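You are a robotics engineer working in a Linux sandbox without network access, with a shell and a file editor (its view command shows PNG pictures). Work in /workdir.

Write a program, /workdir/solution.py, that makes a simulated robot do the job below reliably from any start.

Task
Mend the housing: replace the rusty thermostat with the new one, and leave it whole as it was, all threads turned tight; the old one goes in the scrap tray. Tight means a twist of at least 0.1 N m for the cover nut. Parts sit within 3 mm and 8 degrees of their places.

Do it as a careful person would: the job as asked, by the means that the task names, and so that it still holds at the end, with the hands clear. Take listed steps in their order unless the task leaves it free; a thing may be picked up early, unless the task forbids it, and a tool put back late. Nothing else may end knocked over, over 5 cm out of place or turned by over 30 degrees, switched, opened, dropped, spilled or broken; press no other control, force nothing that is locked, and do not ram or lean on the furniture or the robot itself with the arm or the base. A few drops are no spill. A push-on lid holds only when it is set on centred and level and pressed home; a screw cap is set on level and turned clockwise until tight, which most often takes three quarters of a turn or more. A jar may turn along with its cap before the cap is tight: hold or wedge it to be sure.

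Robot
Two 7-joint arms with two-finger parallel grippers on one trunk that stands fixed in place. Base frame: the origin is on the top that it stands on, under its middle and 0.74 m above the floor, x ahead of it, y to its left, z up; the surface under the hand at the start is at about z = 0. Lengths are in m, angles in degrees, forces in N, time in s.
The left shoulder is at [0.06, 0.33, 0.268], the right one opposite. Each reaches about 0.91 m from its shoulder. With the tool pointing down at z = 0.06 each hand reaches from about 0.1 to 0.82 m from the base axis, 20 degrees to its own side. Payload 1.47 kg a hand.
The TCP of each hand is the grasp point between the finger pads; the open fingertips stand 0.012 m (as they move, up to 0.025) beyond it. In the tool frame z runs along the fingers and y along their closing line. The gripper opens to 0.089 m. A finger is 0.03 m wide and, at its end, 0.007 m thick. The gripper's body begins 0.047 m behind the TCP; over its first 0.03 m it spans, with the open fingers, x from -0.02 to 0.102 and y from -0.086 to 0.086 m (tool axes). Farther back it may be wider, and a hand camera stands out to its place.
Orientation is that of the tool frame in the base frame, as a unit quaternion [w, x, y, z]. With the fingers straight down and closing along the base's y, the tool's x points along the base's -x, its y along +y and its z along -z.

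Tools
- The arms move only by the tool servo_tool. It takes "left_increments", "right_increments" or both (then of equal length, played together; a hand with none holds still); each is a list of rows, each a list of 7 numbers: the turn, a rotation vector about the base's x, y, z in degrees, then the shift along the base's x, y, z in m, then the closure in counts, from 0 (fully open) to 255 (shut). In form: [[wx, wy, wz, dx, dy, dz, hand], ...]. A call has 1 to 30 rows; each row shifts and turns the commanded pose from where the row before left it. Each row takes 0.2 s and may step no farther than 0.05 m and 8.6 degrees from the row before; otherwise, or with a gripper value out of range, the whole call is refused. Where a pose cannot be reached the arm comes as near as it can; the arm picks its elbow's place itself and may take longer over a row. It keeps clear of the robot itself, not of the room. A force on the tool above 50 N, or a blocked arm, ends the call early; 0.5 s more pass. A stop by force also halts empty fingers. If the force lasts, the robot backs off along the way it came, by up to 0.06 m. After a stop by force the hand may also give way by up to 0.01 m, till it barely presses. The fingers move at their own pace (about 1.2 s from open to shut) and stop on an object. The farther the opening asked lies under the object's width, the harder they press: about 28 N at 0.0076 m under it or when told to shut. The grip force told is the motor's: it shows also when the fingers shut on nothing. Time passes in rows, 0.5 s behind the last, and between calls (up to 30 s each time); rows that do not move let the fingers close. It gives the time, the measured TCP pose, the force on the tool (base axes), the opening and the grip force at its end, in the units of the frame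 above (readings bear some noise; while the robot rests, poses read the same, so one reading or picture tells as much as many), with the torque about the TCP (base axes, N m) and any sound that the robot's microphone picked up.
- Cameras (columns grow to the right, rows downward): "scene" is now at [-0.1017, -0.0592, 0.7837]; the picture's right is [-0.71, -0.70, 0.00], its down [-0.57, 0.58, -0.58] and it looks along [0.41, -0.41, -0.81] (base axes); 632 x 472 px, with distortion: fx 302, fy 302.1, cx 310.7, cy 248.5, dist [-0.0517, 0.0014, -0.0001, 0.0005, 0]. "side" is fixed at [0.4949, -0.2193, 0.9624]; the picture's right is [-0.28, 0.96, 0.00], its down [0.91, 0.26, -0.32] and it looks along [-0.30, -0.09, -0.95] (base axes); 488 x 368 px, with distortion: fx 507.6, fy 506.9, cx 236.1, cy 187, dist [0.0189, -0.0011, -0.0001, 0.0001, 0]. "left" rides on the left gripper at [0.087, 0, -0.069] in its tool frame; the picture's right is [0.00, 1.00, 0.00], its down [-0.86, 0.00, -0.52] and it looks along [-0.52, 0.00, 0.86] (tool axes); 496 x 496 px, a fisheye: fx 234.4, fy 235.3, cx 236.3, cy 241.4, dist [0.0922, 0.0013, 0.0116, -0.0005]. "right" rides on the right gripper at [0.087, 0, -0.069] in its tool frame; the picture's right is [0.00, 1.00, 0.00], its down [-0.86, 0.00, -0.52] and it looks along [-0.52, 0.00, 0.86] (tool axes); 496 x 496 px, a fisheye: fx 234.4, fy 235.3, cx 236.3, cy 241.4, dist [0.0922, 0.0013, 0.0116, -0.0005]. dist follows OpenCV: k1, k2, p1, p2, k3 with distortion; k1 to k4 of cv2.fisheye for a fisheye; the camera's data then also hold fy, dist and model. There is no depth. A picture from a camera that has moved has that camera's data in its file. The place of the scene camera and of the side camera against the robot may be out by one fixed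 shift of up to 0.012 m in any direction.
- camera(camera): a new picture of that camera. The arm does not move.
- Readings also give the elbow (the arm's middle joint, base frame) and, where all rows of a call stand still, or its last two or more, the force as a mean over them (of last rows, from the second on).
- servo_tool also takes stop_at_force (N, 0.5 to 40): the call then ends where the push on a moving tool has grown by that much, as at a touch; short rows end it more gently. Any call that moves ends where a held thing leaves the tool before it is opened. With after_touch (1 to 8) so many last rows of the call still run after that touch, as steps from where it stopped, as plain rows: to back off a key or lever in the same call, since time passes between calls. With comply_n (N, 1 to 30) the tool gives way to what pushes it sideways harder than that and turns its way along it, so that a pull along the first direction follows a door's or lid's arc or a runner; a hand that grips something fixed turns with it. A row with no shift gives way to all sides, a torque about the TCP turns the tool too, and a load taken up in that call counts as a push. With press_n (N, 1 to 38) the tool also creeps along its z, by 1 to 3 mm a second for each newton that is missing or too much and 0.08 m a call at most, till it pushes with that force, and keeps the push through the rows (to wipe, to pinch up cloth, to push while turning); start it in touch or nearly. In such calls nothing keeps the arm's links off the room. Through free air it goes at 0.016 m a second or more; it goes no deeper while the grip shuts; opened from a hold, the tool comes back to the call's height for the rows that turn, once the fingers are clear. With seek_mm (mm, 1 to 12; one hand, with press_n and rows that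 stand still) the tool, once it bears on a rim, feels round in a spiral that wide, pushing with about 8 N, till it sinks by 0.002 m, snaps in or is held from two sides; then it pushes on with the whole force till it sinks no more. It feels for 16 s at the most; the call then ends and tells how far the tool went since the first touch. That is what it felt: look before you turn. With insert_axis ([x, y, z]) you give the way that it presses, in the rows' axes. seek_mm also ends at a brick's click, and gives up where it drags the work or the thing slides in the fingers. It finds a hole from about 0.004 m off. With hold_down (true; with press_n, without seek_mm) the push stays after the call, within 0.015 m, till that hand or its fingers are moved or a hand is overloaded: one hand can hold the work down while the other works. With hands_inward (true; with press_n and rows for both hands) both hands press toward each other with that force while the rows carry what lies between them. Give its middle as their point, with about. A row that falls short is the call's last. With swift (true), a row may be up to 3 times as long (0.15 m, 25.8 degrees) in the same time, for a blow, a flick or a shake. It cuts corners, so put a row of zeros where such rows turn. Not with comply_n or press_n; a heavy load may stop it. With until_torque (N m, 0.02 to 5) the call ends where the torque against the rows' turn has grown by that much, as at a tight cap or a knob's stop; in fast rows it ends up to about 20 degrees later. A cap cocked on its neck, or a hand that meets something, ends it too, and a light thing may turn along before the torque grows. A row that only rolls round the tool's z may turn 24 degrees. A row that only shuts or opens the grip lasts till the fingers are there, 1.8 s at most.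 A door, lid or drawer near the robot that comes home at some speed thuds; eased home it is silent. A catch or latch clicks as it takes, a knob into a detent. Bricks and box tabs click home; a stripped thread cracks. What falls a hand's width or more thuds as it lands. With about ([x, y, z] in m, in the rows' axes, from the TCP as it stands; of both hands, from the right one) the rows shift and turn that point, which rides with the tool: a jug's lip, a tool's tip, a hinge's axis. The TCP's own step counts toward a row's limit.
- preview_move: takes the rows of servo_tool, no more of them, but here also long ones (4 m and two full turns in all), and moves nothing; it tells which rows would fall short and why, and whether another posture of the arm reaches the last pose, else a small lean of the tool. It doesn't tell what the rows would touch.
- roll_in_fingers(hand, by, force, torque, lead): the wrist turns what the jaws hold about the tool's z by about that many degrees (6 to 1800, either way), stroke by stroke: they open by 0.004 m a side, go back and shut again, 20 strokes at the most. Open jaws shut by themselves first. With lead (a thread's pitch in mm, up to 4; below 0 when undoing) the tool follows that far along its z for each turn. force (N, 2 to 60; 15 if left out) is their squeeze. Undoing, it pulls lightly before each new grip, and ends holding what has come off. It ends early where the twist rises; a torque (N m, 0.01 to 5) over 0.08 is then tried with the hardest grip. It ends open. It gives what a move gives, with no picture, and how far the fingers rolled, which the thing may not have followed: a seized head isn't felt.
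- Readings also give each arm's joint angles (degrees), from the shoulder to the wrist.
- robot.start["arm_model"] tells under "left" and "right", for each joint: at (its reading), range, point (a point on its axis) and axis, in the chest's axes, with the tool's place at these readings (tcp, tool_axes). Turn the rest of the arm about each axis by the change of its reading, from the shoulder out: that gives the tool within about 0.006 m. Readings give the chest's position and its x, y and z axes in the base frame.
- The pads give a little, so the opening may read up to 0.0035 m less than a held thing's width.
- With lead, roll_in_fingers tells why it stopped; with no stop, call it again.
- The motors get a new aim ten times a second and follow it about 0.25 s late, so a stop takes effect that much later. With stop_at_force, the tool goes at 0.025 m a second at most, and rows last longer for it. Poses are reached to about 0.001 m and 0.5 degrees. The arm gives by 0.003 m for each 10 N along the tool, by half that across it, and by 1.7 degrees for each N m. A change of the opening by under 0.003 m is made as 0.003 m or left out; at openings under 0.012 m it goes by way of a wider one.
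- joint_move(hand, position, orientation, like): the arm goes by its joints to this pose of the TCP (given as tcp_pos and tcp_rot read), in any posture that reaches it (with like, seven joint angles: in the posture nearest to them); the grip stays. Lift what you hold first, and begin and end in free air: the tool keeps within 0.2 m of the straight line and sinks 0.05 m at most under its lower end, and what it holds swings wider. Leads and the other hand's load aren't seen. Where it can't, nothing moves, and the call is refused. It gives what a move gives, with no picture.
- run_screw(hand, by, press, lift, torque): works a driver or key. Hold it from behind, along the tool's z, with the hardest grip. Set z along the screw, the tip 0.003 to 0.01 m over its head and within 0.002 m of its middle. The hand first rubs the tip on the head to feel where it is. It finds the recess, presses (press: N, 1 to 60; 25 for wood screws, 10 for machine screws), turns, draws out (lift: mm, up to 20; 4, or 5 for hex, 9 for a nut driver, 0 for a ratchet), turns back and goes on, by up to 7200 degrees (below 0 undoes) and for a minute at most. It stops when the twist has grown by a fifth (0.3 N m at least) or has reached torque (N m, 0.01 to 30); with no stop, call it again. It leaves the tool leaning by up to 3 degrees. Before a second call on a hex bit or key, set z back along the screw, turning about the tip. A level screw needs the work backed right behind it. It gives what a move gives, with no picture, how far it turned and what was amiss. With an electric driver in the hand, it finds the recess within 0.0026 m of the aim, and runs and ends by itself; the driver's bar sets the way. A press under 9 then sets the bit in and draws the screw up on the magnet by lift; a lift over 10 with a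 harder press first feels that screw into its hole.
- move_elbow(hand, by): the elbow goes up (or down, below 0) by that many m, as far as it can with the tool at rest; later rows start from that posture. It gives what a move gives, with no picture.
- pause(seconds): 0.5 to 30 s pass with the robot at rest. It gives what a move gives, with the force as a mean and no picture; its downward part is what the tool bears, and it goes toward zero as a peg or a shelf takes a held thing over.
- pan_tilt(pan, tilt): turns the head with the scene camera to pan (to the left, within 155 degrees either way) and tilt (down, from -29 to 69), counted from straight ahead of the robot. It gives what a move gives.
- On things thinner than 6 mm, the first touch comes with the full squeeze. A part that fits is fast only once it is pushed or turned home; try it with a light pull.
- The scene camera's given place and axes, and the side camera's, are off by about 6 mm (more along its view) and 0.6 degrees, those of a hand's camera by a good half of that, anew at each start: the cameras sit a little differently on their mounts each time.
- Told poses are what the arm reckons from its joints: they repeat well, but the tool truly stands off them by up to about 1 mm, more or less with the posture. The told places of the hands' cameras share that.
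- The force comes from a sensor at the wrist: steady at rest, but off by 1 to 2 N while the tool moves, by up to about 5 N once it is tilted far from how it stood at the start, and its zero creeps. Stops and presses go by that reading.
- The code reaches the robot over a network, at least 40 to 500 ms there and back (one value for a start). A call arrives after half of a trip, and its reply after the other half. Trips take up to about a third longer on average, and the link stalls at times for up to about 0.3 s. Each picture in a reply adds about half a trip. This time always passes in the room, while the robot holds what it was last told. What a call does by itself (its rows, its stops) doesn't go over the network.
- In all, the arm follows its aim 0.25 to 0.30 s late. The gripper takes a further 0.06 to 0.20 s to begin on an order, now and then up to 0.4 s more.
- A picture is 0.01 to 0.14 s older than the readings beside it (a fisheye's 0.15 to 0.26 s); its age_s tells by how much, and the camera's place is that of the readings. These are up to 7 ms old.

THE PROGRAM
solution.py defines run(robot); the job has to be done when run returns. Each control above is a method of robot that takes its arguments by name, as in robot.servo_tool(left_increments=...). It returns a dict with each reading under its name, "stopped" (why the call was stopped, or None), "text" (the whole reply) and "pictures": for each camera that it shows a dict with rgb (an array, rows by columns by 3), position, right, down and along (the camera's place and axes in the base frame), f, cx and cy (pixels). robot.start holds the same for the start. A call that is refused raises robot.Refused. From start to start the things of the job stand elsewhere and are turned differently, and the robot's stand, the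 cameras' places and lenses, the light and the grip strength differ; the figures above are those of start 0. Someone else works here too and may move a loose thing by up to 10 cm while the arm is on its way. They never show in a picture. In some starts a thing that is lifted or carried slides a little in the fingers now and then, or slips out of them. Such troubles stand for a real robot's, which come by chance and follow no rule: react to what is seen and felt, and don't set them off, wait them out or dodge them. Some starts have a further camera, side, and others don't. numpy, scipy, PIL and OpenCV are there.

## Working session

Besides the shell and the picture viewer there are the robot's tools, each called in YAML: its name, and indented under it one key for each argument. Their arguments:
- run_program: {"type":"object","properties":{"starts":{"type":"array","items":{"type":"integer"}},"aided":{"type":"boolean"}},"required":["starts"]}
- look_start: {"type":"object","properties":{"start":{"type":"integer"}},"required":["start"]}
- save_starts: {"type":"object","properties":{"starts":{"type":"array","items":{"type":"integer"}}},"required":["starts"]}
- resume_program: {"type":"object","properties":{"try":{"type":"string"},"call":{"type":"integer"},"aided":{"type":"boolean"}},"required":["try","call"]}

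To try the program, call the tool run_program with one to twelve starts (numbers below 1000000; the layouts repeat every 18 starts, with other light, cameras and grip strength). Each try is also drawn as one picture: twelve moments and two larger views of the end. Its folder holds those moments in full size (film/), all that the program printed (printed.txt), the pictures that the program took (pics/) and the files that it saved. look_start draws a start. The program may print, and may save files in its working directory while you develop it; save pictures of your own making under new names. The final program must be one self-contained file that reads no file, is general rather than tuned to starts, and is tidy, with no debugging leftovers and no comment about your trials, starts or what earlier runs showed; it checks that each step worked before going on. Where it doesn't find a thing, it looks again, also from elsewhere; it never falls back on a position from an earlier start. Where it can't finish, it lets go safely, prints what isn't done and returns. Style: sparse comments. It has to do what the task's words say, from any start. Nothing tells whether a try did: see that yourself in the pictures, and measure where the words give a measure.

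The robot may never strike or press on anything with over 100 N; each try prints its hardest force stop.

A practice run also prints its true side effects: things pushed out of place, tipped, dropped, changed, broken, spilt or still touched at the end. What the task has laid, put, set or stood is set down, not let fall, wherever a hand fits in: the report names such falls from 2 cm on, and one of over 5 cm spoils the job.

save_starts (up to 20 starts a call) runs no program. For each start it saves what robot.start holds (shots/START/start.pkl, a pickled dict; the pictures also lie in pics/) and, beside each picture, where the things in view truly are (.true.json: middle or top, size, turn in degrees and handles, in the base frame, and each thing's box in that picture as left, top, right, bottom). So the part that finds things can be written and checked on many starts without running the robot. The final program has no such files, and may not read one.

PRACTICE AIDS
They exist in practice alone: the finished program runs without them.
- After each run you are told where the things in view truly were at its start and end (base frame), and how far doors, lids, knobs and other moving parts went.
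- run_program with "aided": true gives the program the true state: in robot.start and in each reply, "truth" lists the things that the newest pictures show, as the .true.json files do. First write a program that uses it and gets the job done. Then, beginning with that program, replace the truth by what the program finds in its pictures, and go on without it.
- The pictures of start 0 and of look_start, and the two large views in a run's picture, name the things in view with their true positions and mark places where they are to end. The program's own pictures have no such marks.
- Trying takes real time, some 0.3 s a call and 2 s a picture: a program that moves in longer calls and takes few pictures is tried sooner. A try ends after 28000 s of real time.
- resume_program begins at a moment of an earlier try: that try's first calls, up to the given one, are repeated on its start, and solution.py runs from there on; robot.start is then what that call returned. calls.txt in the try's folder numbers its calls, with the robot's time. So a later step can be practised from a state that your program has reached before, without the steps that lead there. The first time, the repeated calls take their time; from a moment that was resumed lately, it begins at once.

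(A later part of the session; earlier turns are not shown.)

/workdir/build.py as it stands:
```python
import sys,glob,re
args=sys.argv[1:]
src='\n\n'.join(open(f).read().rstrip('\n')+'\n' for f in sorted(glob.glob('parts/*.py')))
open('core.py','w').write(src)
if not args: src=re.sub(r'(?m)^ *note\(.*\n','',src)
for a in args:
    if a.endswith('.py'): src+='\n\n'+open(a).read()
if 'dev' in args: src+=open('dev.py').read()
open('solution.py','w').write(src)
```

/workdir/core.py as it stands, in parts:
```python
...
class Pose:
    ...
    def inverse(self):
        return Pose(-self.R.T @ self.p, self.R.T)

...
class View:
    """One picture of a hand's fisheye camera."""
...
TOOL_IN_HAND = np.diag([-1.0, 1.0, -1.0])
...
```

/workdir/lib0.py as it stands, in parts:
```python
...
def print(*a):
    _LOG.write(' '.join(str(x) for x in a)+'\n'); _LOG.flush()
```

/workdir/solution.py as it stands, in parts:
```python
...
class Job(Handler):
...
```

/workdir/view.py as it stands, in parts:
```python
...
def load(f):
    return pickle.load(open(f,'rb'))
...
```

run_program:
  starts: [260,261,262,263,264,265,266,267,268,269,270,271]

```text
start 260: the program ran to its end; ended at 1278 s after 780 calls; force stops 0; side effects: none; picture: runs/033_start260/film.png
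truly, at the start (base frame, m): new thermostat middle [0.174, 0.139, 0.024], turned -71.0 degrees; outlet cover middle [0.26, -0.02, 0.093], turned -90.0 degrees; cover nut middle [0.26, 0.028, 0.099], turned -90.0 degrees; cover nut middle [0.26, -0.068, 0.099], turned -90.0 degrees; rusty thermostat middle [0.26, -0.02, 0.057], turned -90.0 degrees; stat scrap top [0.151, -0.185, 0.004], turned -116.0 degrees; thermostat housing leaflet middle [0.546, -0.128, 0.133], turned -91.0 degrees; flange nut middle [0.257, 0.401, 0.007], turned -90.0 degrees; scrap tray middle [0.151, -0.185, 0.018], turned -116.0 degrees; flange nut middle [0.207, 0.401, 0.007], turned -90.0 degrees; flange nut middle [0.257, 0.447, 0.007], turned -90.0 degrees
truly, at the end (base frame, m): new thermostat middle [0.26, -0.02, 0.057], turned -90.0 degrees; outlet cover middle [0.26, -0.02, 0.093], turned -90.0 degrees; cover nut middle [0.26, 0.028, 0.099], turned 80.0 degrees; cover nut middle [0.26, -0.068, 0.099], turned -95.0 degrees; rusty thermostat middle [0.151, -0.186, 0.028], turned -26.0 degrees; stat scrap top [0.151, -0.185, 0.004], turned -116.0 degrees; blue banded camshaft middle [0.319, 0.52, 0.033], turned -90.0 degrees; red banded camshaft middle [0.383, 0.52, 0.033], turned -90.0 degrees; bearing bridge middle [0.257, 0.563, 0.009], turned 0.0 degrees; bearing bridge middle [0.207, 0.563, 0.009], turned 0.0 degrees; flange nut middle [0.257, 0.447, 0.007], turned -90.0 degrees; flange nut middle [0.207, 0.447, 0.007], turned -90.0 degrees; flange nut middle [0.257, 0.401, 0.007], turned -90.0 degrees; flange nut middle [0.207, 0.401, 0.007], turned -90.0 degrees
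Trying to take the cover off: the cover did not come up
Trying to put the cover back on: the cover did not go into its place
The thermostat is replaced and the housing is closed tight.

start 261: the program ran to its end; ended at 1016 s after 622 calls; force stops 0; side effects: none; picture: runs/033_start261/film.png
truly, at the start (base frame, m): new thermostat middle [0.14, 0.054, 0.025], turned 125.0 degrees; outlet cover middle [0.21, -0.07, 0.093], turned -90.0 degrees; cover nut middle [0.21, -0.022, 0.099], turned -90.0 degrees; cover nut middle [0.21, -0.118, 0.099], turned -90.0 degrees; rusty thermostat middle [0.21, -0.07, 0.057], turned -90.0 degrees; stat scrap top [0.071, -0.155, 0.004], turned -92.0 degrees; thermostat housing leaflet middle [0.44, 0.035, 0.133], turned -83.0 degrees
truly, at the end (base frame, m): new thermostat middle [0.21, -0.07, 0.057], turned 91.0 degrees; outlet cover middle [0.21, -0.07, 0.093], turned -90.0 degrees; cover nut middle [0.21, -0.022, 0.099], turned 80.0 degrees; cover nut middle [0.21, -0.118, 0.099], turned 83.0 degrees; rusty thermostat middle [0.071, -0.157, 0.028], turned -31.0 degrees; stat scrap top [0.071, -0.155, 0.004], turned -92.0 degrees; blue banded camshaft middle [0.269, 0.47, 0.033], turned -90.0 degrees; red banded camshaft middle [0.333, 0.47, 0.033], turned -90.0 degrees; bearing bridge middle [0.207, 0.513, 0.009], turned 0.0 degrees; bearing bridge middle [0.157, 0.513, 0.009], turned 0.0 degrees; flange nut middle [0.207, 0.397, 0.007], turned -90.0 degrees; flange nut middle [0.157, 0.397, 0.007], turned -90.0 degrees; flange nut middle [0.207, 0.351, 0.007], turned -90.0 degrees
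The thermostat is replaced and the housing is closed tight.

start 262: the program ran to its end; ended at 1045 s after 672 calls; force stops 0; side effects: none; picture: runs/033_start262/film.png
truly, at the start (base frame, m): new thermostat middle [0.085, 0.103, 0.024], turned 95.0 degrees; outlet cover middle [0.26, -0.02, 0.093], turned -90.0 degrees; cover nut middle [0.26, 0.028, 0.099], turned -90.0 degrees; cover nut middle [0.26, -0.068, 0.099], turned -90.0 degrees; rusty thermostat middle [0.26, -0.02, 0.057], turned -90.0 degrees; stat scrap top [0.154, -0.164, 0.004], turned -60.0 degrees; thermostat housing leaflet middle [0.448, -0.044, 0.133], turned -101.0 degrees; scrap tray middle [0.154, -0.164, 0.018], turned -60.0 degrees
truly, at the end (base frame, m): new thermostat middle [0.26, -0.02, 0.057], turned 90.0 degrees; outlet cover middle [0.26, -0.019, 0.093], turned -90.0 degrees; cover nut middle [0.26, 0.028, 0.099], turned 80.0 degrees; cover nut middle [0.26, -0.068, 0.099], turned -23.0 degrees; rusty thermostat middle [0.154, -0.163, 0.028], turned -29.0 degrees; stat scrap top [0.154, -0.164, 0.004], turned -60.0 degrees; blue banded camshaft middle [0.319, 0.52, 0.033], turned -90.0 degrees; red banded camshaft middle [0.383, 0.52, 0.033], turned -90.0 degrees; bearing bridge middle [0.257, 0.563, 0.009], turned 0.0 degrees; bearing bridge middle [0.207, 0.563, 0.009], turned 0.0 degrees; flange nut middle [0.257, 0.447, 0.007], turned -90.0 degrees; flange nut middle [0.207, 0.447, 0.007], turned -90.0 degrees; flange nut middle [0.257, 0.401, 0.007], turned -90.0 degrees; flange nut middle [0.207, 0.401, 0.007], turned -90.0 degrees
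The thermostat is replaced and the housing is closed tight.

start 263: the program ran to its end; ended at 950 s after 590 calls; force stops 0; side effects: none; picture: runs/033_start263/film.png
truly, at the start (base frame, m): new thermostat middle [0.106, -0.067, 0.024], turned -155.0 degrees; outlet cover middle [0.26, -0.02, 0.093], turned -90.0 degrees; cover nut middle [0.26, 0.028, 0.099], turned -90.0 degrees; cover nut middle [0.26, -0.068, 0.099], turned -90.0 degrees; rusty thermostat middle [0.26, -0.02, 0.057], turned -90.0 degrees; stat scrap top [0.227, -0.217, 0.004], turned -91.0 degrees; scrap tray middle [0.227, -0.217, 0.018], turned -91.0 degrees; thermostat housing leaflet middle [0.491, 0.009, 0.133], turned -101.0 degrees
truly, at the end (base frame, m): new thermostat middle [0.26, -0.02, 0.057], turned -89.0 degrees; outlet cover middle [0.261, -0.02, 0.093], turned -90.0 degrees; cover nut middle [0.26, 0.028, 0.099], turned 80.0 degrees; cover nut middle [0.26, -0.068, 0.099], turned 84.0 degrees; rusty thermostat middle [0.226, -0.218, 0.028], turned -62.0 degrees; stat scrap top [0.227, -0.217, 0.004], turned -91.0 degrees; blue banded camshaft middle [0.319, 0.52, 0.033], turned -90.0 degrees; red banded camshaft middle [0.383, 0.52, 0.033], turned -90.0 degrees; bearing bridge middle [0.257, 0.563, 0.009], turned 0.0 degrees; bearing bridge middle [0.207, 0.563, 0.009], turned 0.0 degrees; flange nut middle [0.257, 0.447, 0.007], turned -90.0 degrees; flange nut middle [0.207, 0.447, 0.007], turned -90.0 degrees; flange nut middle [0.257, 0.401, 0.007], turned -90.0 degrees; flange nut middle [0.207, 0.401, 0.007], turned -90.0 degrees
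The thermostat is replaced and the housing is closed tight.

start 264: the program ran to its end; ended at 1003 s after 624 calls; force stops 0; side effects: none; picture: runs/033_start264/film.png
truly, at the start (base frame, m): new thermostat middle [0.181, 0.153, 0.025], turned 17.0 degrees; outlet cover middle [0.26, -0.02, 0.093], turned -90.0 degrees; cover nut middle [0.26, 0.028, 0.099], turned -90.0 degrees; cover nut middle [0.26, -0.068, 0.099], turned -90.0 degrees; rusty thermostat middle [0.26, -0.02, 0.057], turned -90.0 degrees; stat scrap top [0.238, -0.226, 0.004], turned -105.0 degrees; thermostat housing leaflet middle [0.52, -0.08, 0.133], turned -72.0 degrees; scrap tray middle [0.238, -0.226, 0.018], turned -105.0 degrees; flange nut middle [0.257, 0.401, 0.007], turned -90.0 degrees
truly, at the end (base frame, m): new thermostat middle [0.261, -0.02, 0.057], turned 90.0 degrees; outlet cover middle [0.26, -0.02, 0.093], turned -90.0 degrees; cover nut middle [0.26, 0.028, 0.099], turned 80.0 degrees; cover nut middle [0.26, -0.068, 0.099], turned 84.0 degrees; rusty thermostat middle [0.238, -0.227, 0.028], turned -75.0 degrees; stat scrap top [0.238, -0.226, 0.004], turned -105.0 degrees; blue banded camshaft middle [0.319, 0.52, 0.033], turned -90.0 degrees; red banded camshaft middle [0.383, 0.52, 0.033], turned -90.0 degrees; bearing bridge middle [0.257, 0.563, 0.009], turned 0.0 degrees; bearing bridge middle [0.207, 0.563, 0.009], turned 0.0 degrees; flange nut middle [0.257, 0.447, 0.007], turned -90.0 degrees; flange nut middle [0.207, 0.447, 0.007], turned -90.0 degrees; flange nut middle [0.257, 0.401, 0.007], turned -90.0 degrees; flange nut middle [0.207, 0.401, 0.007], turned -90.0 degrees
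The thermostat is replaced and the housing is closed tight.

start 265: the program ran to its end; ended at 962 s after 616 calls; force stops 0; side effects: none; picture: runs/033_start265/film.png
truly, at the start (base frame, m): new thermostat middle [0.287, 0.098, 0.025], turned -26.0 degrees; outlet cover middle [0.26, -0.12, 0.093], turned -90.0 degrees; cover nut middle [0.26, -0.072, 0.099], turned -90.0 degrees; cover nut middle [0.26, -0.168, 0.099], turned -90.0 degrees; rusty thermostat middle [0.26, -0.12, 0.057], turned -90.0 degrees; stat scrap top [0.27, -0.344, 0.004], turned -95.0 degrees; thermostat housing leaflet middle [0.558, -0.155, 0.133], turned -84.0 degrees; scrap tray middle [0.27, -0.344, 0.018], turned -95.0 degrees
truly, at the end (base frame, m): new thermostat middle [0.261, -0.12, 0.057], turned -91.0 degrees; outlet cover middle [0.26, -0.12, 0.093], turned -90.0 degrees; cover nut middle [0.26, -0.072, 0.099], turned 20.0 degrees; cover nut middle [0.26, -0.168, 0.099], turned 83.0 degrees; rusty thermostat middle [0.269, -0.344, 0.028], turned -95.0 degrees; stat scrap top [0.27, -0.344, 0.004], turned -95.0 degrees; blue banded camshaft middle [0.319, 0.42, 0.033], turned -90.0 degrees; red banded camshaft middle [0.383, 0.42, 0.033], turned -90.0 degrees; bearing bridge middle [0.257, 0.463, 0.009], turned 0.0 degrees; bearing bridge middle [0.207, 0.463, 0.009], turned 0.0 degrees; scrap tray middle [0.27, -0.344, 0.018], turned -95.0 degrees; flange nut middle [0.257, 0.347, 0.007], turned -90.0 degrees
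Trying to put a nut back on and turn it tight: the fingers did not get hold of the nut
The thermostat is replaced and the housing is closed tight.

start 266: the program ran to its end; ended at 1617 s after 1055 calls; force stops 0; side effects: none; picture: runs/033_start266/film.png
truly, at the start (base frame, m): new thermostat middle [0.076, -0.174, 0.024], turned -43.0 degrees; outlet cover middle [0.21, -0.17, 0.093], turned -90.0 degrees; cover nut middle [0.21, -0.122, 0.099], turned -90.0 degrees; cover nut middle [0.21, -0.218, 0.099], turned -90.0 degrees; stat scrap top [0.207, -0.366, 0.004], turned -121.0 degrees; thermostat housing leaflet middle [0.521, -0.216, 0.133], turned -87.0 degrees; scrap tray middle [0.207, -0.366, 0.018], turned -121.0 degrees
truly, at the end (base frame, m): new thermostat middle [0.211, -0.17, 0.057], turned -91.0 degrees; outlet cover middle [0.21, -0.169, 0.093], turned -90.0 degrees; cover nut middle [0.21, -0.122, 0.099], turned 82.0 degrees; cover nut middle [0.21, -0.218, 0.099], turned 24.0 degrees; rusty thermostat middle [0.205, -0.362, 0.028], turned -92.0 degrees; stat scrap top [0.207, -0.366, 0.004], turned -121.0 degrees; blue banded camshaft middle [0.269, 0.37, 0.033], turned -90.0 degrees; red banded camshaft middle [0.333, 0.37, 0.033], turned -90.0 degrees; bearing bridge middle [0.207, 0.413, 0.009], turned 0.0 degrees; bearing bridge middle [0.157, 0.413, 0.009], turned 0.0 degrees; scrap tray middle [0.207, -0.366, 0.018], turned -121.0 degrees
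Trying to take the cover off: the cover was sliding out of the fingers
Trying to put the cover back on: the cover did not go into its place
Trying to put the cover back on: the cover did not go into its place
Trying to put the cover back on: the cover did not go into its place
The thermostat is replaced and the housing is closed tight.

start 267: the program ran to its end; ended at 989 s after 625 calls; force stops 0; side effects: none; picture: runs/033_start267/film.png
truly, at the start (base frame, m): new thermostat middle [0.093, -0.097, 0.024], turned -141.0 degrees; outlet cover middle [0.21, -0.07, 0.093], turned -90.0 degrees; cover nut middle [0.21, -0.022, 0.099], turned -90.0 degrees; cover nut middle [0.21, -0.118, 0.099], turned -90.0 degrees; rusty thermostat middle [0.21, -0.07, 0.057], turned -90.0 degrees; stat scrap top [0.236, -0.244, 0.004], turned -92.0 degrees; thermostat housing leaflet middle [0.487, -0.063, 0.133], turned -75.0 degrees; scrap tray middle [0.236, -0.244, 0.018], turned -92.0 degrees
truly, at the end (base frame, m): new thermostat middle [0.21, -0.07, 0.057], turned -89.0 degrees; outlet cover middle [0.21, -0.07, 0.093], turned -90.0 degrees; cover nut middle [0.21, -0.022, 0.099], turned 80.0 degrees; cover nut middle [0.21, -0.118, 0.099], turned 84.0 degrees; rusty thermostat middle [0.235, -0.244, 0.028], turned -153.0 degrees; stat scrap top [0.236, -0.244, 0.004], turned -92.0 degrees; blue banded camshaft middle [0.269, 0.47, 0.033], turned -90.0 degrees; red banded camshaft middle [0.333, 0.47, 0.033], turned -90.0 degrees; bearing bridge middle [0.207, 0.513, 0.009], turned 0.0 degrees; flange nut middle [0.207, 0.351, 0.007], turned -90.0 degrees
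Trying to put the cover back on: the cover is not where it was
The thermostat is replaced and the housing is closed tight.

start 268: the program ran to its end; ended at 1171 s after 736 calls; force stops 0; side effects: none; picture: runs/033_start268/film.png
truly, at the start (base frame, m): new thermostat middle [0.273, 0.091, 0.025], turned -96.0 degrees; outlet cover middle [0.26, -0.02, 0.093], turned -90.0 degrees; cover nut middle [0.26, 0.028, 0.099], turned -90.0 degrees; cover nut middle [0.26, -0.068, 0.099], turned -90.0 degrees; rusty thermostat middle [0.26, -0.02, 0.057], turned -90.0 degrees; stat scrap top [0.134, -0.134, 0.004], turned -98.0 degrees; thermostat housing leaflet middle [0.47, 0.008, 0.133], turned -107.0 degrees; scrap tray middle [0.134, -0.134, 0.018], turned -98.0 degrees
truly, at the end (base frame, m): new thermostat middle [0.26, -0.02, 0.057], turned 90.0 degrees; outlet cover middle [0.26, -0.02, 0.093], turned -90.0 degrees; cover nut middle [0.26, 0.028, 0.099], turned -39.0 degrees; cover nut middle [0.26, -0.068, 0.099], turned 36.0 degrees; rusty thermostat middle [0.136, -0.132, 0.028], turned -38.0 degrees; stat scrap top [0.134, -0.134, 0.004], turned -98.0 degrees; blue banded camshaft middle [0.319, 0.52, 0.033], turned -90.0 degrees; red banded camshaft middle [0.383, 0.52, 0.033], turned -90.0 degrees; bearing bridge middle [0.257, 0.563, 0.009], turned 0.0 degrees; bearing bridge middle [0.207, 0.563, 0.009], turned 0.0 degrees; flange nut middle [0.257, 0.447, 0.007], turned -90.0 degrees; flange nut middle [0.207, 0.447, 0.007], turned -90.0 degrees; flange nut middle [0.257, 0.401, 0.007], turned -90.0 degrees; flange nut middle [0.207, 0.401, 0.007], turned -90.0 degrees
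Trying to take a nut off: stopped in row 23 (right hand): the held thing left the tool; the commanded pose is now the measured one
Trying to put the rusty thermostat in the scrap tray: the rusty thermostat did not come up
The thermostat is replaced and the housing is closed tight.

start 269: the program ran to its end; ended at 1159 s after 715 calls; force stops 0; side effects: none; picture: runs/033_start269/film.png
truly, at the start (base frame, m): new thermostat middle [0.346, 0.059, 0.024], turned -95.0 degrees; outlet cover middle [0.26, -0.02, 0.093], turned -90.0 degrees; cover nut middle [0.26, 0.028, 0.099], turned -90.0 degrees; cover nut middle [0.26, -0.068, 0.099], turned -90.0 degrees; rusty thermostat middle [0.26, -0.02, 0.057], turned -90.0 degrees; stat scrap top [0.149, -0.172, 0.004], turned -60.0 degrees; thermostat housing leaflet middle [0.529, -0.111, 0.133], turned -82.0 degrees; scrap tray middle [0.149, -0.172, 0.018], turned -60.0 degrees
truly, at the end (base frame, m): new thermostat middle [0.261, -0.02, 0.057], turned -90.0 degrees; outlet cover middle [0.26, -0.02, 0.093], turned -90.0 degrees; cover nut middle [0.26, 0.028, 0.099], turned 81.0 degrees; cover nut middle [0.26, -0.068, 0.099], turned 84.0 degrees; rusty thermostat middle [0.149, -0.172, 0.028], turned -30.0 degrees; stat scrap top [0.149, -0.172, 0.004], turned -60.0 degrees; blue banded camshaft middle [0.319, 0.52, 0.033], turned -90.0 degrees; red banded camshaft middle [0.383, 0.52, 0.033], turned -90.0 degrees; bearing bridge middle [0.257, 0.563, 0.009], turned 0.0 degrees; bearing bridge middle [0.207, 0.563, 0.009], turned 0.0 degrees; flange nut middle [0.257, 0.447, 0.007], turned -90.0 degrees; flange nut middle [0.257, 0.401, 0.007], turned -90.0 degrees
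Trying to put the cover back on: the cover was sliding out of the fingers
Trying to put the cover back on: stopped in row 6 (right hand): the held thing left the tool; the commanded pose is now the measured one
The thermostat is replaced and the housing is closed tight.

start 270: the program ran to its end; ended at 1519 s after 952 calls; force stops 0; side effects: none; picture: runs/033_start270/film.png
truly, at the start (base frame, m): new thermostat middle [0.278, -0.062, 0.024], turned 173.0 degrees; outlet cover middle [0.26, -0.32, 0.093], turned -90.0 degrees; cover nut middle [0.26, -0.272, 0.099], turned -90.0 degrees; cover nut middle [0.26, -0.368, 0.099], turned -90.0 degrees; rusty thermostat middle [0.26, -0.32, 0.057], turned -90.0 degrees; stat scrap top [0.187, -0.544, 0.004], turned -98.0 degrees; thermostat housing leaflet middle [0.512, -0.252, 0.133], turned -76.0 degrees; red banded camshaft middle [0.383, 0.22, 0.033], turned -90.0 degrees; flange nut middle [0.257, 0.101, 0.007], turned -90.0 degrees; scrap tray middle [0.187, -0.544, 0.018], turned -98.0 degrees; blue banded camshaft middle [0.319, 0.22, 0.033], turned -90.0 degrees; flange nut middle [0.257, 0.147, 0.007], turned -90.0 degrees; flange nut middle [0.207, 0.101, 0.007], turned -90.0 degrees; flange nut middle [0.207, 0.147, 0.007], turned -90.0 degrees
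truly, at the end (base frame, m): new thermostat middle [0.259, -0.32, 0.057], turned 90.0 degrees; outlet cover middle [0.261, -0.32, 0.093], turned -90.0 degrees; cover nut middle [0.26, -0.272, 0.099], turned -40.0 degrees; cover nut middle [0.26, -0.368, 0.099], turned -36.0 degrees; rusty thermostat middle [0.188, -0.547, 0.028], turned -157.0 degrees; stat scrap top [0.187, -0.544, 0.004], turned -98.0 degrees; scrap tray middle [0.187, -0.544, 0.018], turned -98.0 degrees
Trying to take the cover off: the cover was sliding out of the fingers
Trying to put a nut back on and turn it tight: stopped in row 13 (right hand): the held thing left the tool; the commanded pose is now the measured one
Trying to put a nut back on and turn it tight: stopped in row 7 (right hand): the held thing left the tool; the commanded pose is now the measured one
Trying to put a nut back on and turn it tight: the fingers did not get hold of the nut
Trying to put a nut back on and turn it tight: the fingers did not get hold of the nut
Trying to put a nut back on and turn it tight: the hand has no room at the nut
The thermostat is replaced and the housing is closed tight.

start 271: the program ran to its end; ended at 1082 s after 597 calls; force stops 0; side effects: none; picture: runs/033_start271/film.png
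truly, at the start (base frame, m): new thermostat middle [0.329, 0.091, 0.025], turned 167.0 degrees; outlet cover middle [0.26, -0.02, 0.093], turned -90.0 degrees; cover nut middle [0.26, 0.028, 0.099], turned -90.0 degrees; cover nut middle [0.26, -0.068, 0.099], turned -90.0 degrees; stat scrap top [0.209, -0.229, 0.004], turned -92.0 degrees; thermostat housing leaflet middle [0.497, 0.053, 0.133], turned -84.0 degrees; scrap tray middle [0.209, -0.229, 0.018], turned -92.0 degrees; flange nut middle [0.257, 0.401, 0.007], turned -90.0 degrees; flange nut middle [0.207, 0.401, 0.007], turned -90.0 degrees
truly, at the end (base frame, m): new thermostat middle [0.261, -0.02, 0.057], turned 91.0 degrees; outlet cover middle [0.261, -0.019, 0.093], turned -90.0 degrees; cover nut middle [0.26, 0.028, 0.099], turned 80.0 degrees; cover nut middle [0.26, -0.068, 0.099], turned 84.0 degrees; rusty thermostat middle [0.209, -0.23, 0.028], turned -62.0 degrees; stat scrap top [0.209, -0.229, 0.004], turned -92.0 degrees; blue banded camshaft middle [0.319, 0.52, 0.033], turned -90.0 degrees; red banded camshaft middle [0.383, 0.52, 0.033], turned -90.0 degrees; bearing bridge middle [0.257, 0.563, 0.009], turned 0.0 degrees; bearing bridge middle [0.207, 0.563, 0.009], turned 0.0 degrees; flange nut middle [0.207, 0.401, 0.007], turned -90.0 degrees
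The thermostat is replaced and the housing is closed tight.
```

View /workdir/runs/033_start266/film.png

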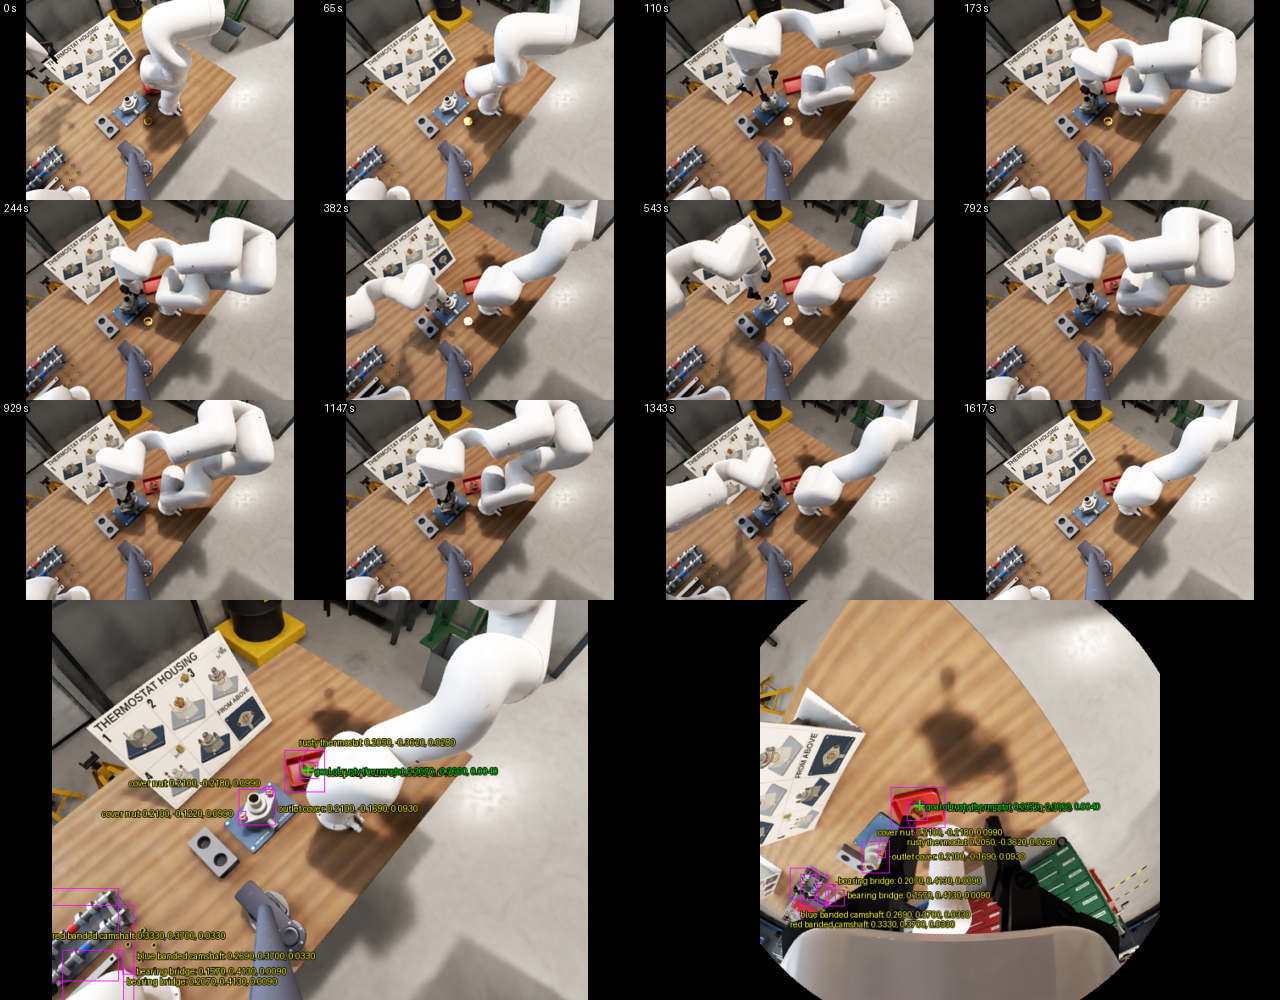

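```bash
cd /workdir && cp -r parts tmp/parts_033 && cp solution.py tmp/solution_033.py; ls runs/033_start266 runs/033_start266/pics | head -20; sed -n '400,404p' runs/033_start266/calls.txt | cut -c1-250
```

```text
runs/033_start266:
calls.txt
film
film.png
pics
printed.txt
solution.py

runs/033_start266/pics:
000_left.json
000_left.png
000_right.json
000_right.png
000_scene.json
000_scene.png
000_side.json
000_side.png
009_left.json
009_left.png
015_left.json
400 696.7 s camera
401 697.0 s preview_move
402 700.7 s servo_tool
403 701.9 s pause
404 702.1 s camera
```

```bash
cd /workdir && cat > tmp/upto_cover.py <<'EOF'
def _stop(self, nut):
    raise KeyError("stop after the cover")
Job.put_on_nut = _stop
EOF
python3 build.py tmp/upto_cover.py dev
```

```text
(no output)
```

run_program:
  starts: [266,260]
  aided: true

```text
start 266: the program ran to its end; ended at 654 s after 392 calls; force stops 0; side effects: none; picture: runs/034_start266/film.png
truly, at the start (base frame, m): new thermostat middle [0.076, -0.174, 0.024], turned -43.0 degrees; outlet cover middle [0.21, -0.17, 0.093], turned -90.0 degrees; cover nut middle [0.21, -0.122, 0.099], turned -90.0 degrees; cover nut middle [0.21, -0.218, 0.099], turned -90.0 degrees; stat scrap top [0.207, -0.366, 0.004], turned -121.0 degrees; thermostat housing leaflet middle [0.521, -0.216, 0.133], turned -87.0 degrees; scrap tray middle [0.207, -0.366, 0.018], turned -121.0 degrees
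truly, at the end (base frame, m): new thermostat middle [0.21, -0.169, 0.057], turned -92.0 degrees; outlet cover middle [0.21, -0.169, 0.093], turned -90.0 degrees; cover nut middle [0.351, -0.001, 0.007], turned 60.0 degrees; cover nut middle [0.351, -0.15, 0.007], turned -1.0 degrees; rusty thermostat middle [0.203, -0.361, 0.028], turned -92.0 degrees; stat scrap top [0.207, -0.366, 0.004], turned -121.0 degrees; blue banded camshaft middle [0.269, 0.37, 0.033], turned -90.0 degrees; red banded camshaft middle [0.333, 0.37, 0.033], turned -90.0 degrees; bearing bridge middle [0.207, 0.413, 0.009], turned 0.0 degrees; bearing bridge middle [0.157, 0.413, 0.009], turned 0.0 degrees; scrap tray middle [0.207, -0.366, 0.018], turned -121.0 degrees
Stopped: KeyError('stop after the cover')
Not done: put a nut back on and turn it tight; put a nut back on and turn it tight; check the scrap tray

start 260: the program ran to its end; ended at 700 s after 412 calls; force stops 0; side effects: none; picture: runs/034_start260/film.png
truly, at the start (base frame, m): new thermostat middle [0.174, 0.139, 0.024], turned -71.0 degrees; outlet cover middle [0.26, -0.02, 0.093], turned -90.0 degrees; cover nut middle [0.26, 0.028, 0.099], turned -90.0 degrees; cover nut middle [0.26, -0.068, 0.099], turned -90.0 degrees; rusty thermostat middle [0.26, -0.02, 0.057], turned -90.0 degrees; stat scrap top [0.151, -0.185, 0.004], turned -116.0 degrees; thermostat housing leaflet middle [0.546, -0.128, 0.133], turned -91.0 degrees; flange nut middle [0.257, 0.401, 0.007], turned -90.0 degrees; scrap tray middle [0.151, -0.185, 0.018], turned -116.0 degrees; flange nut middle [0.207, 0.401, 0.007], turned -90.0 degrees; flange nut middle [0.257, 0.447, 0.007], turned -90.0 degrees
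truly, at the end (base frame, m): new thermostat middle [0.261, -0.02, 0.057], turned -89.0 degrees; outlet cover middle [0.26, -0.02, 0.093], turned -90.0 degrees; cover nut middle [0.353, -0.014, 0.007], turned -25.0 degrees; cover nut middle [0.38, -0.09, 0.007], turned -1.0 degrees; rusty thermostat middle [0.152, -0.185, 0.028], turned -25.0 degrees; stat scrap top [0.151, -0.185, 0.004], turned -116.0 degrees; blue banded camshaft middle [0.319, 0.52, 0.033], turned -90.0 degrees; red banded camshaft middle [0.383, 0.52, 0.033], turned -90.0 degrees; bearing bridge middle [0.257, 0.563, 0.009], turned 0.0 degrees; bearing bridge middle [0.207, 0.563, 0.009], turned 0.0 degrees; flange nut middle [0.257, 0.447, 0.007], turned -90.0 degrees; flange nut middle [0.207, 0.447, 0.007], turned -90.0 degrees; flange nut middle [0.257, 0.401, 0.007], turned -90.0 degrees; flange nut middle [0.207, 0.401, 0.007], turned -90.0 degrees
Trying to take a nut off: stopped in row 18 (right hand): the held thing left the tool; the commanded pose is now the measured one
Trying to put the rusty thermostat in the scrap tray: the rusty thermostat did not come up
Stopped: KeyError('stop after the cover')
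Not done: put a nut back on and turn it tight; put a nut back on and turn it tight; check the scrap tray
```

```bash
cd /workdir && cat data.py; ls runs/033_start266/pics | wc -l; cat runs/033_start266/pics/009_left.json | tr -d '\n ' | cut -c1-600; echo; grep -c camera runs/033_start266/calls.txt; grep -E "^>> (lower|hold|locate|seated) cover|T cover" runs/034_start266/log.txt | tail -14 | cut -c1-150
```

```text
import pickle,glob,cv2,numpy as np
from core import *
def rec(f):
    d=pickle.load(open(f,'rb'))
    if 'pic' in d:
        d['pic']['rgb']=cv2.imdecode(d['pic']['png'],1)
    else:
        d=dict(pic=d,side='right',state={'right_tcp_pos':d['tcp'],'right_tcp_rot':d['rot'],'right_grip_width':0.088},truth=d.get('truth'))
    d['file']=f
    return d
def tr(d,name):
    return [t for t in d['truth'] or [] if t['name']==name]
def view(d,mount=None):
    if isinstance(d,str): d=rec(d)
    s=d['side']; v=View(d['pic'],hand_pose(d['state'],s),d['state'][s+'_grip_width'],mount or Pose()); v.rec=d
    return v
def plane(v,origin,ax,ay,half=(0.1,0.1),res=0.00025,grid=0.01):
    a=np.arange(-half[0],half[0],res); b=np.arange(-half[1],half[1],res)
    P=np.array(origin)+a[None,:,None]*np.array(ax)+b[:,None,None]*np.array(ay)
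    uv=v.project(P).astype(np.float32)
    im=cv2.remap(v.picture['rgb'],uv[...,0],uv[...,1],cv2.INTER_CUBIC)[...,::-1].copy()
    if grid:
        for i in range(-30,31):
            for j in range(-30,31):
                x,y=int(round((i*grid+half[0])/res)),int(round((j*grid+half[1])/res))
                cv2.circle(im,(x,y),2 if i%5==0 and j%5==0 else 1,(0,0,255) if i==0 or j==0 else (0,255,0),-1)
    return im
252
{"position":[0.2814,0.4251,0.4094],"right":[1.0,-0.0023,-0.0003],"down":[-0.0019,-0.8584,0.513],"along":[-0.0015,-0.513,-0.8584],"f":234.4,"cx":236.3,"cy":241.4,"fy":235.3,"dist":[0.0922,0.0013,0.0116,-0.0005],"model":"fisheye","age_s":0.2}

122
      T cover (0.349, 0.12, 0.08) -89.0 0
>> hold cover 0.584 0.568 [-0.43 -0.    0.54] [0.36 0.21 0.13]
      T cover (0.21, -0.17, 0.143) -90.0 0
      T cover (0.21, -0.17, 0.143) -90.0 1
>> hold cover 0.634 0.594 [-0.37  0.    0.75] [ 0.15  0.09 -0.07]
      T cover (0.21, -0.169, 0.138) -90.0 1
      T cover (0.21, -0.17, 0.138) -90.0 0
      T cover (0.21, -0.17, 0.099) -90.0 0
      T cover (0.21, -0.17, 0.093) -90.0 0
>> lower cover [0. 0. 0.] 0.3 [ 0.22 -0.03  0.3 ]
      T cover (0.21, -0.169, 0.093) -90.0 0
>> locate cover [ 210.05 -169.2    93.  ] yaw 90.498 tilt 0.0 moved [0.   0.19 0.  ] alike 0.583 col [0.82]
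>> locate cover [ 210.01 -169.22   93.  ] yaw 90.533 tilt 0.0 moved [0.08 0.08 0.  ] alike 0.584 col [0.82]
>> seated cover [ 0.27 -0.08  0.  ] 0.693
```

```bash
cd /workdir && cat > finalv.py <<'EOF'
"""views from the pics/ of a run of the final build"""
import json,glob,cv2,numpy as np
from core import *
CAM=Pose([-.087,0,.0703],TOOL_IN_HAND@Rotation.from_matrix(np.array([[0,1,0],[-.857,0,-.516],[-.516,0,.857]]).T).as_matrix())
def cams(run,s):
    for f in sorted(glob.glob(f'runs/{run:03d}_start{s}/pics/*t.json'),key=lambda f:int(f.split('/')[-1].split('_')[0])):
        P=json.load(open(f)); c=Pose(P['position'],Rotation.from_matrix(np.column_stack([P['right'],P['down'],P['along']])).as_matrix())
        yield int(f.split('/')[-1].split('_')[0]),f,P,c@CAM.inverse()
def fview(run,s,n,width,mount=Pose()):
    _,f,P,h=next(c for c in cams(run,s) if c[0]==n)
    P['rgb']=cv2.imread(f[:-4]+'png')[...,::-1].copy()
    return View(P,h,width,mount)
if __name__=='__main__':
    import sys
    run,s,a,b=map(int,sys.argv[1:5])
    print('; '.join(f"{n}{f.split('_')[-1][0]} {h.p[0]*1e3:.1f} {h.p[1]*1e3:.1f} {h.p[2]*1e3:.0f} y{h.yaw:.1f}" for n,f,P,h in cams(run,s) if a<=n<=b))
EOF
python3 finalv.py 33 266 380 830; echo; python3 finalv.py 33 260 370 570
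```

```text
383l 212.8 -170.2 139 y-43.0; 395r 239.5 -171.1 142 y177.9; 402r 220.1 -169.5 146 y-179.7; 406r 214.1 -362.1 118 y178.4; 414r 235.7 -363.0 113 y178.4; 422r 98.5 -153.9 108 y-137.4; 429r 81.9 -167.6 112 y-133.5; 433r 219.6 -169.8 145 y178.1; 441r 242.3 -170.9 144 y178.7; 446r 210.8 -169.6 140 y176.7; 450r 211.4 -170.1 140 y-83.3; 458r 350.2 120.0 105 y-150.2; 468r 350.6 119.8 105 y-150.8; 472r 210.6 -169.7 168 y-150.8; 480r 210.2 -169.4 163 y-150.3; 486r 211.4 -169.3 162 y-150.8; 491r 210.9 -169.0 163 y-150.3; 497r 209.6 -168.2 163 y-150.3; 502r 209.5 -169.6 162 y-150.3; 508r 209.5 -170.1 162 y-150.2; 513r 210.9 -170.0 163 y-150.2; 518r 212.4 -169.1 162 y-150.2; 525r 212.2 -168.2 162 y-150.3; 532r 209.9 -167.3 163 y-150.3; 538r 209.0 -167.9 163 y-150.3; 546r 208.1 -169.5 162 y-150.3; 551r 208.5 -170.3 162 y-150.3; 556r 210.3 -171.6 163 y-150.3; 561r 211.8 -170.5 162 y-150.8; 569r 349.3 -389.9 105 y-179.6; 576r 349.9 -389.9 107 y-179.6; 581r 210.6 -169.4 140 y-83.6; 585r 210.8 -169.0 140 y177.0; 593r 349.4 -389.9 106 y-176.1; 601r 349.0 -389.8 105 y-175.6; 605r 209.9 -169.7 167 y-150.6; 610r 210.0 -169.7 163 y-150.6; 616r 211.6 -169.4 162 y-150.1; 622r 209.9 -168.6 163 y-150.6; 628r 209.6 -168.9 162 y-150.1; 633r 208.8 -169.7 162 y-150.6; 638r 209.6 -170.4 162 y-150.1; 646r 210.6 -170.5 162 y-150.1; 652r 211.9 -169.5 162 y-150.6; 658r 210.9 -167.7 162 y-150.2; 663r 209.6 -167.2 163 y-150.2; 671r 207.8 -167.9 162 y-150.2; 676r 207.7 -169.2 162 y-150.7; 682r 208.1 -171.1 162 y-150.4; 688r 210.0 -171.3 162 y-150.4; 695r 210.8 -170.5 163 y-150.3; 703r 439.9 -539.7 104 y150.5; 710r 439.5 -539.8 106 y149.9; 715r 209.9 -170.1 140 y176.7; 719r 210.7 -170.1 139 y-83.4; 728r 439.7 -539.4 106 y159.7; 735r 440.4 -539.3 105 y159.2; 739r 209.8 -168.8 168 y-150.7; 745r 209.5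 -169.6 163 y-150.5; 753r 210.4 -169.1 163 y-150.5; 760r 210.3 -168.4 163 y-150.5; 768r 209.1 -168.2 163 y-150.5; 777r 209.0 -169.3 163 y-150.4; 783r 209.4 -170.3 163 y-150.4; 790r 209.7 -170.2 163 y-150.4; 795r 211.6 -169.7 163 y-150.4; 800r 211.3 -168.4 163 y-150.4; 806r 209.6 -167.1 163 y-150.9; 811r 208.5 -168.3 163 y-150.4; 817r 207.3 -169.8 163 y-150.4; 822r 208.8 -171.0 163 y-150.3; 828r 209.5 -171.8 163 y-150.4

375r 175.0 138.4 109 y-160.9; 379r 260.5 -20.7 142 y-179.5; 386r 260.3 -20.6 142 y-180.0; 392r 261.5 -20.7 140 y-172.7; 396r 261.8 -20.7 140 y-72.9; 404r 349.0 -210.6 106 y-149.2; 412r 350.0 -210.2 105 y-149.7; 417r 260.7 -20.4 166 y-149.8; 422r 260.8 -20.9 163 y-150.3; 427r 262.1 -20.3 162 y-150.3; 432r 261.6 -19.4 163 y-149.9; 439r 260.0 -19.5 163 y-150.4; 445r 259.9 -20.3 163 y-150.4; 452r 260.2 -21.4 163 y-150.4; 460r 260.9 -21.4 163 y-150.1; 465r 263.4 -20.1 162 y-150.3; 470r 262.3 -19.2 162 y-150.3; 476r 260.6 -18.4 163 y-150.3; 482r 259.3 -18.9 163 y-150.3; 487r 258.8 -20.2 162 y-150.3; 492r 259.6 -21.4 163 y-150.3; 498r 261.0 -22.4 163 y-150.0; 503r 262.6 -21.7 162 y-150.0; 511r 379.7 -390.1 107 y179.7; 518r 379.9 -390.2 107 y179.7; 523r 261.5 -20.1 140 y-73.2; 527r 261.8 -20.5 140 y-172.7; 535r 379.5 -390.0 105 y-174.9; 543r 379.8 -389.9 105 y-174.9; 547r 260.6 -20.3 167 y-150.0; 557r 260.5 -20.7 167 y-150.0; 567r 380.2 -89.8 78 y-150.0
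```

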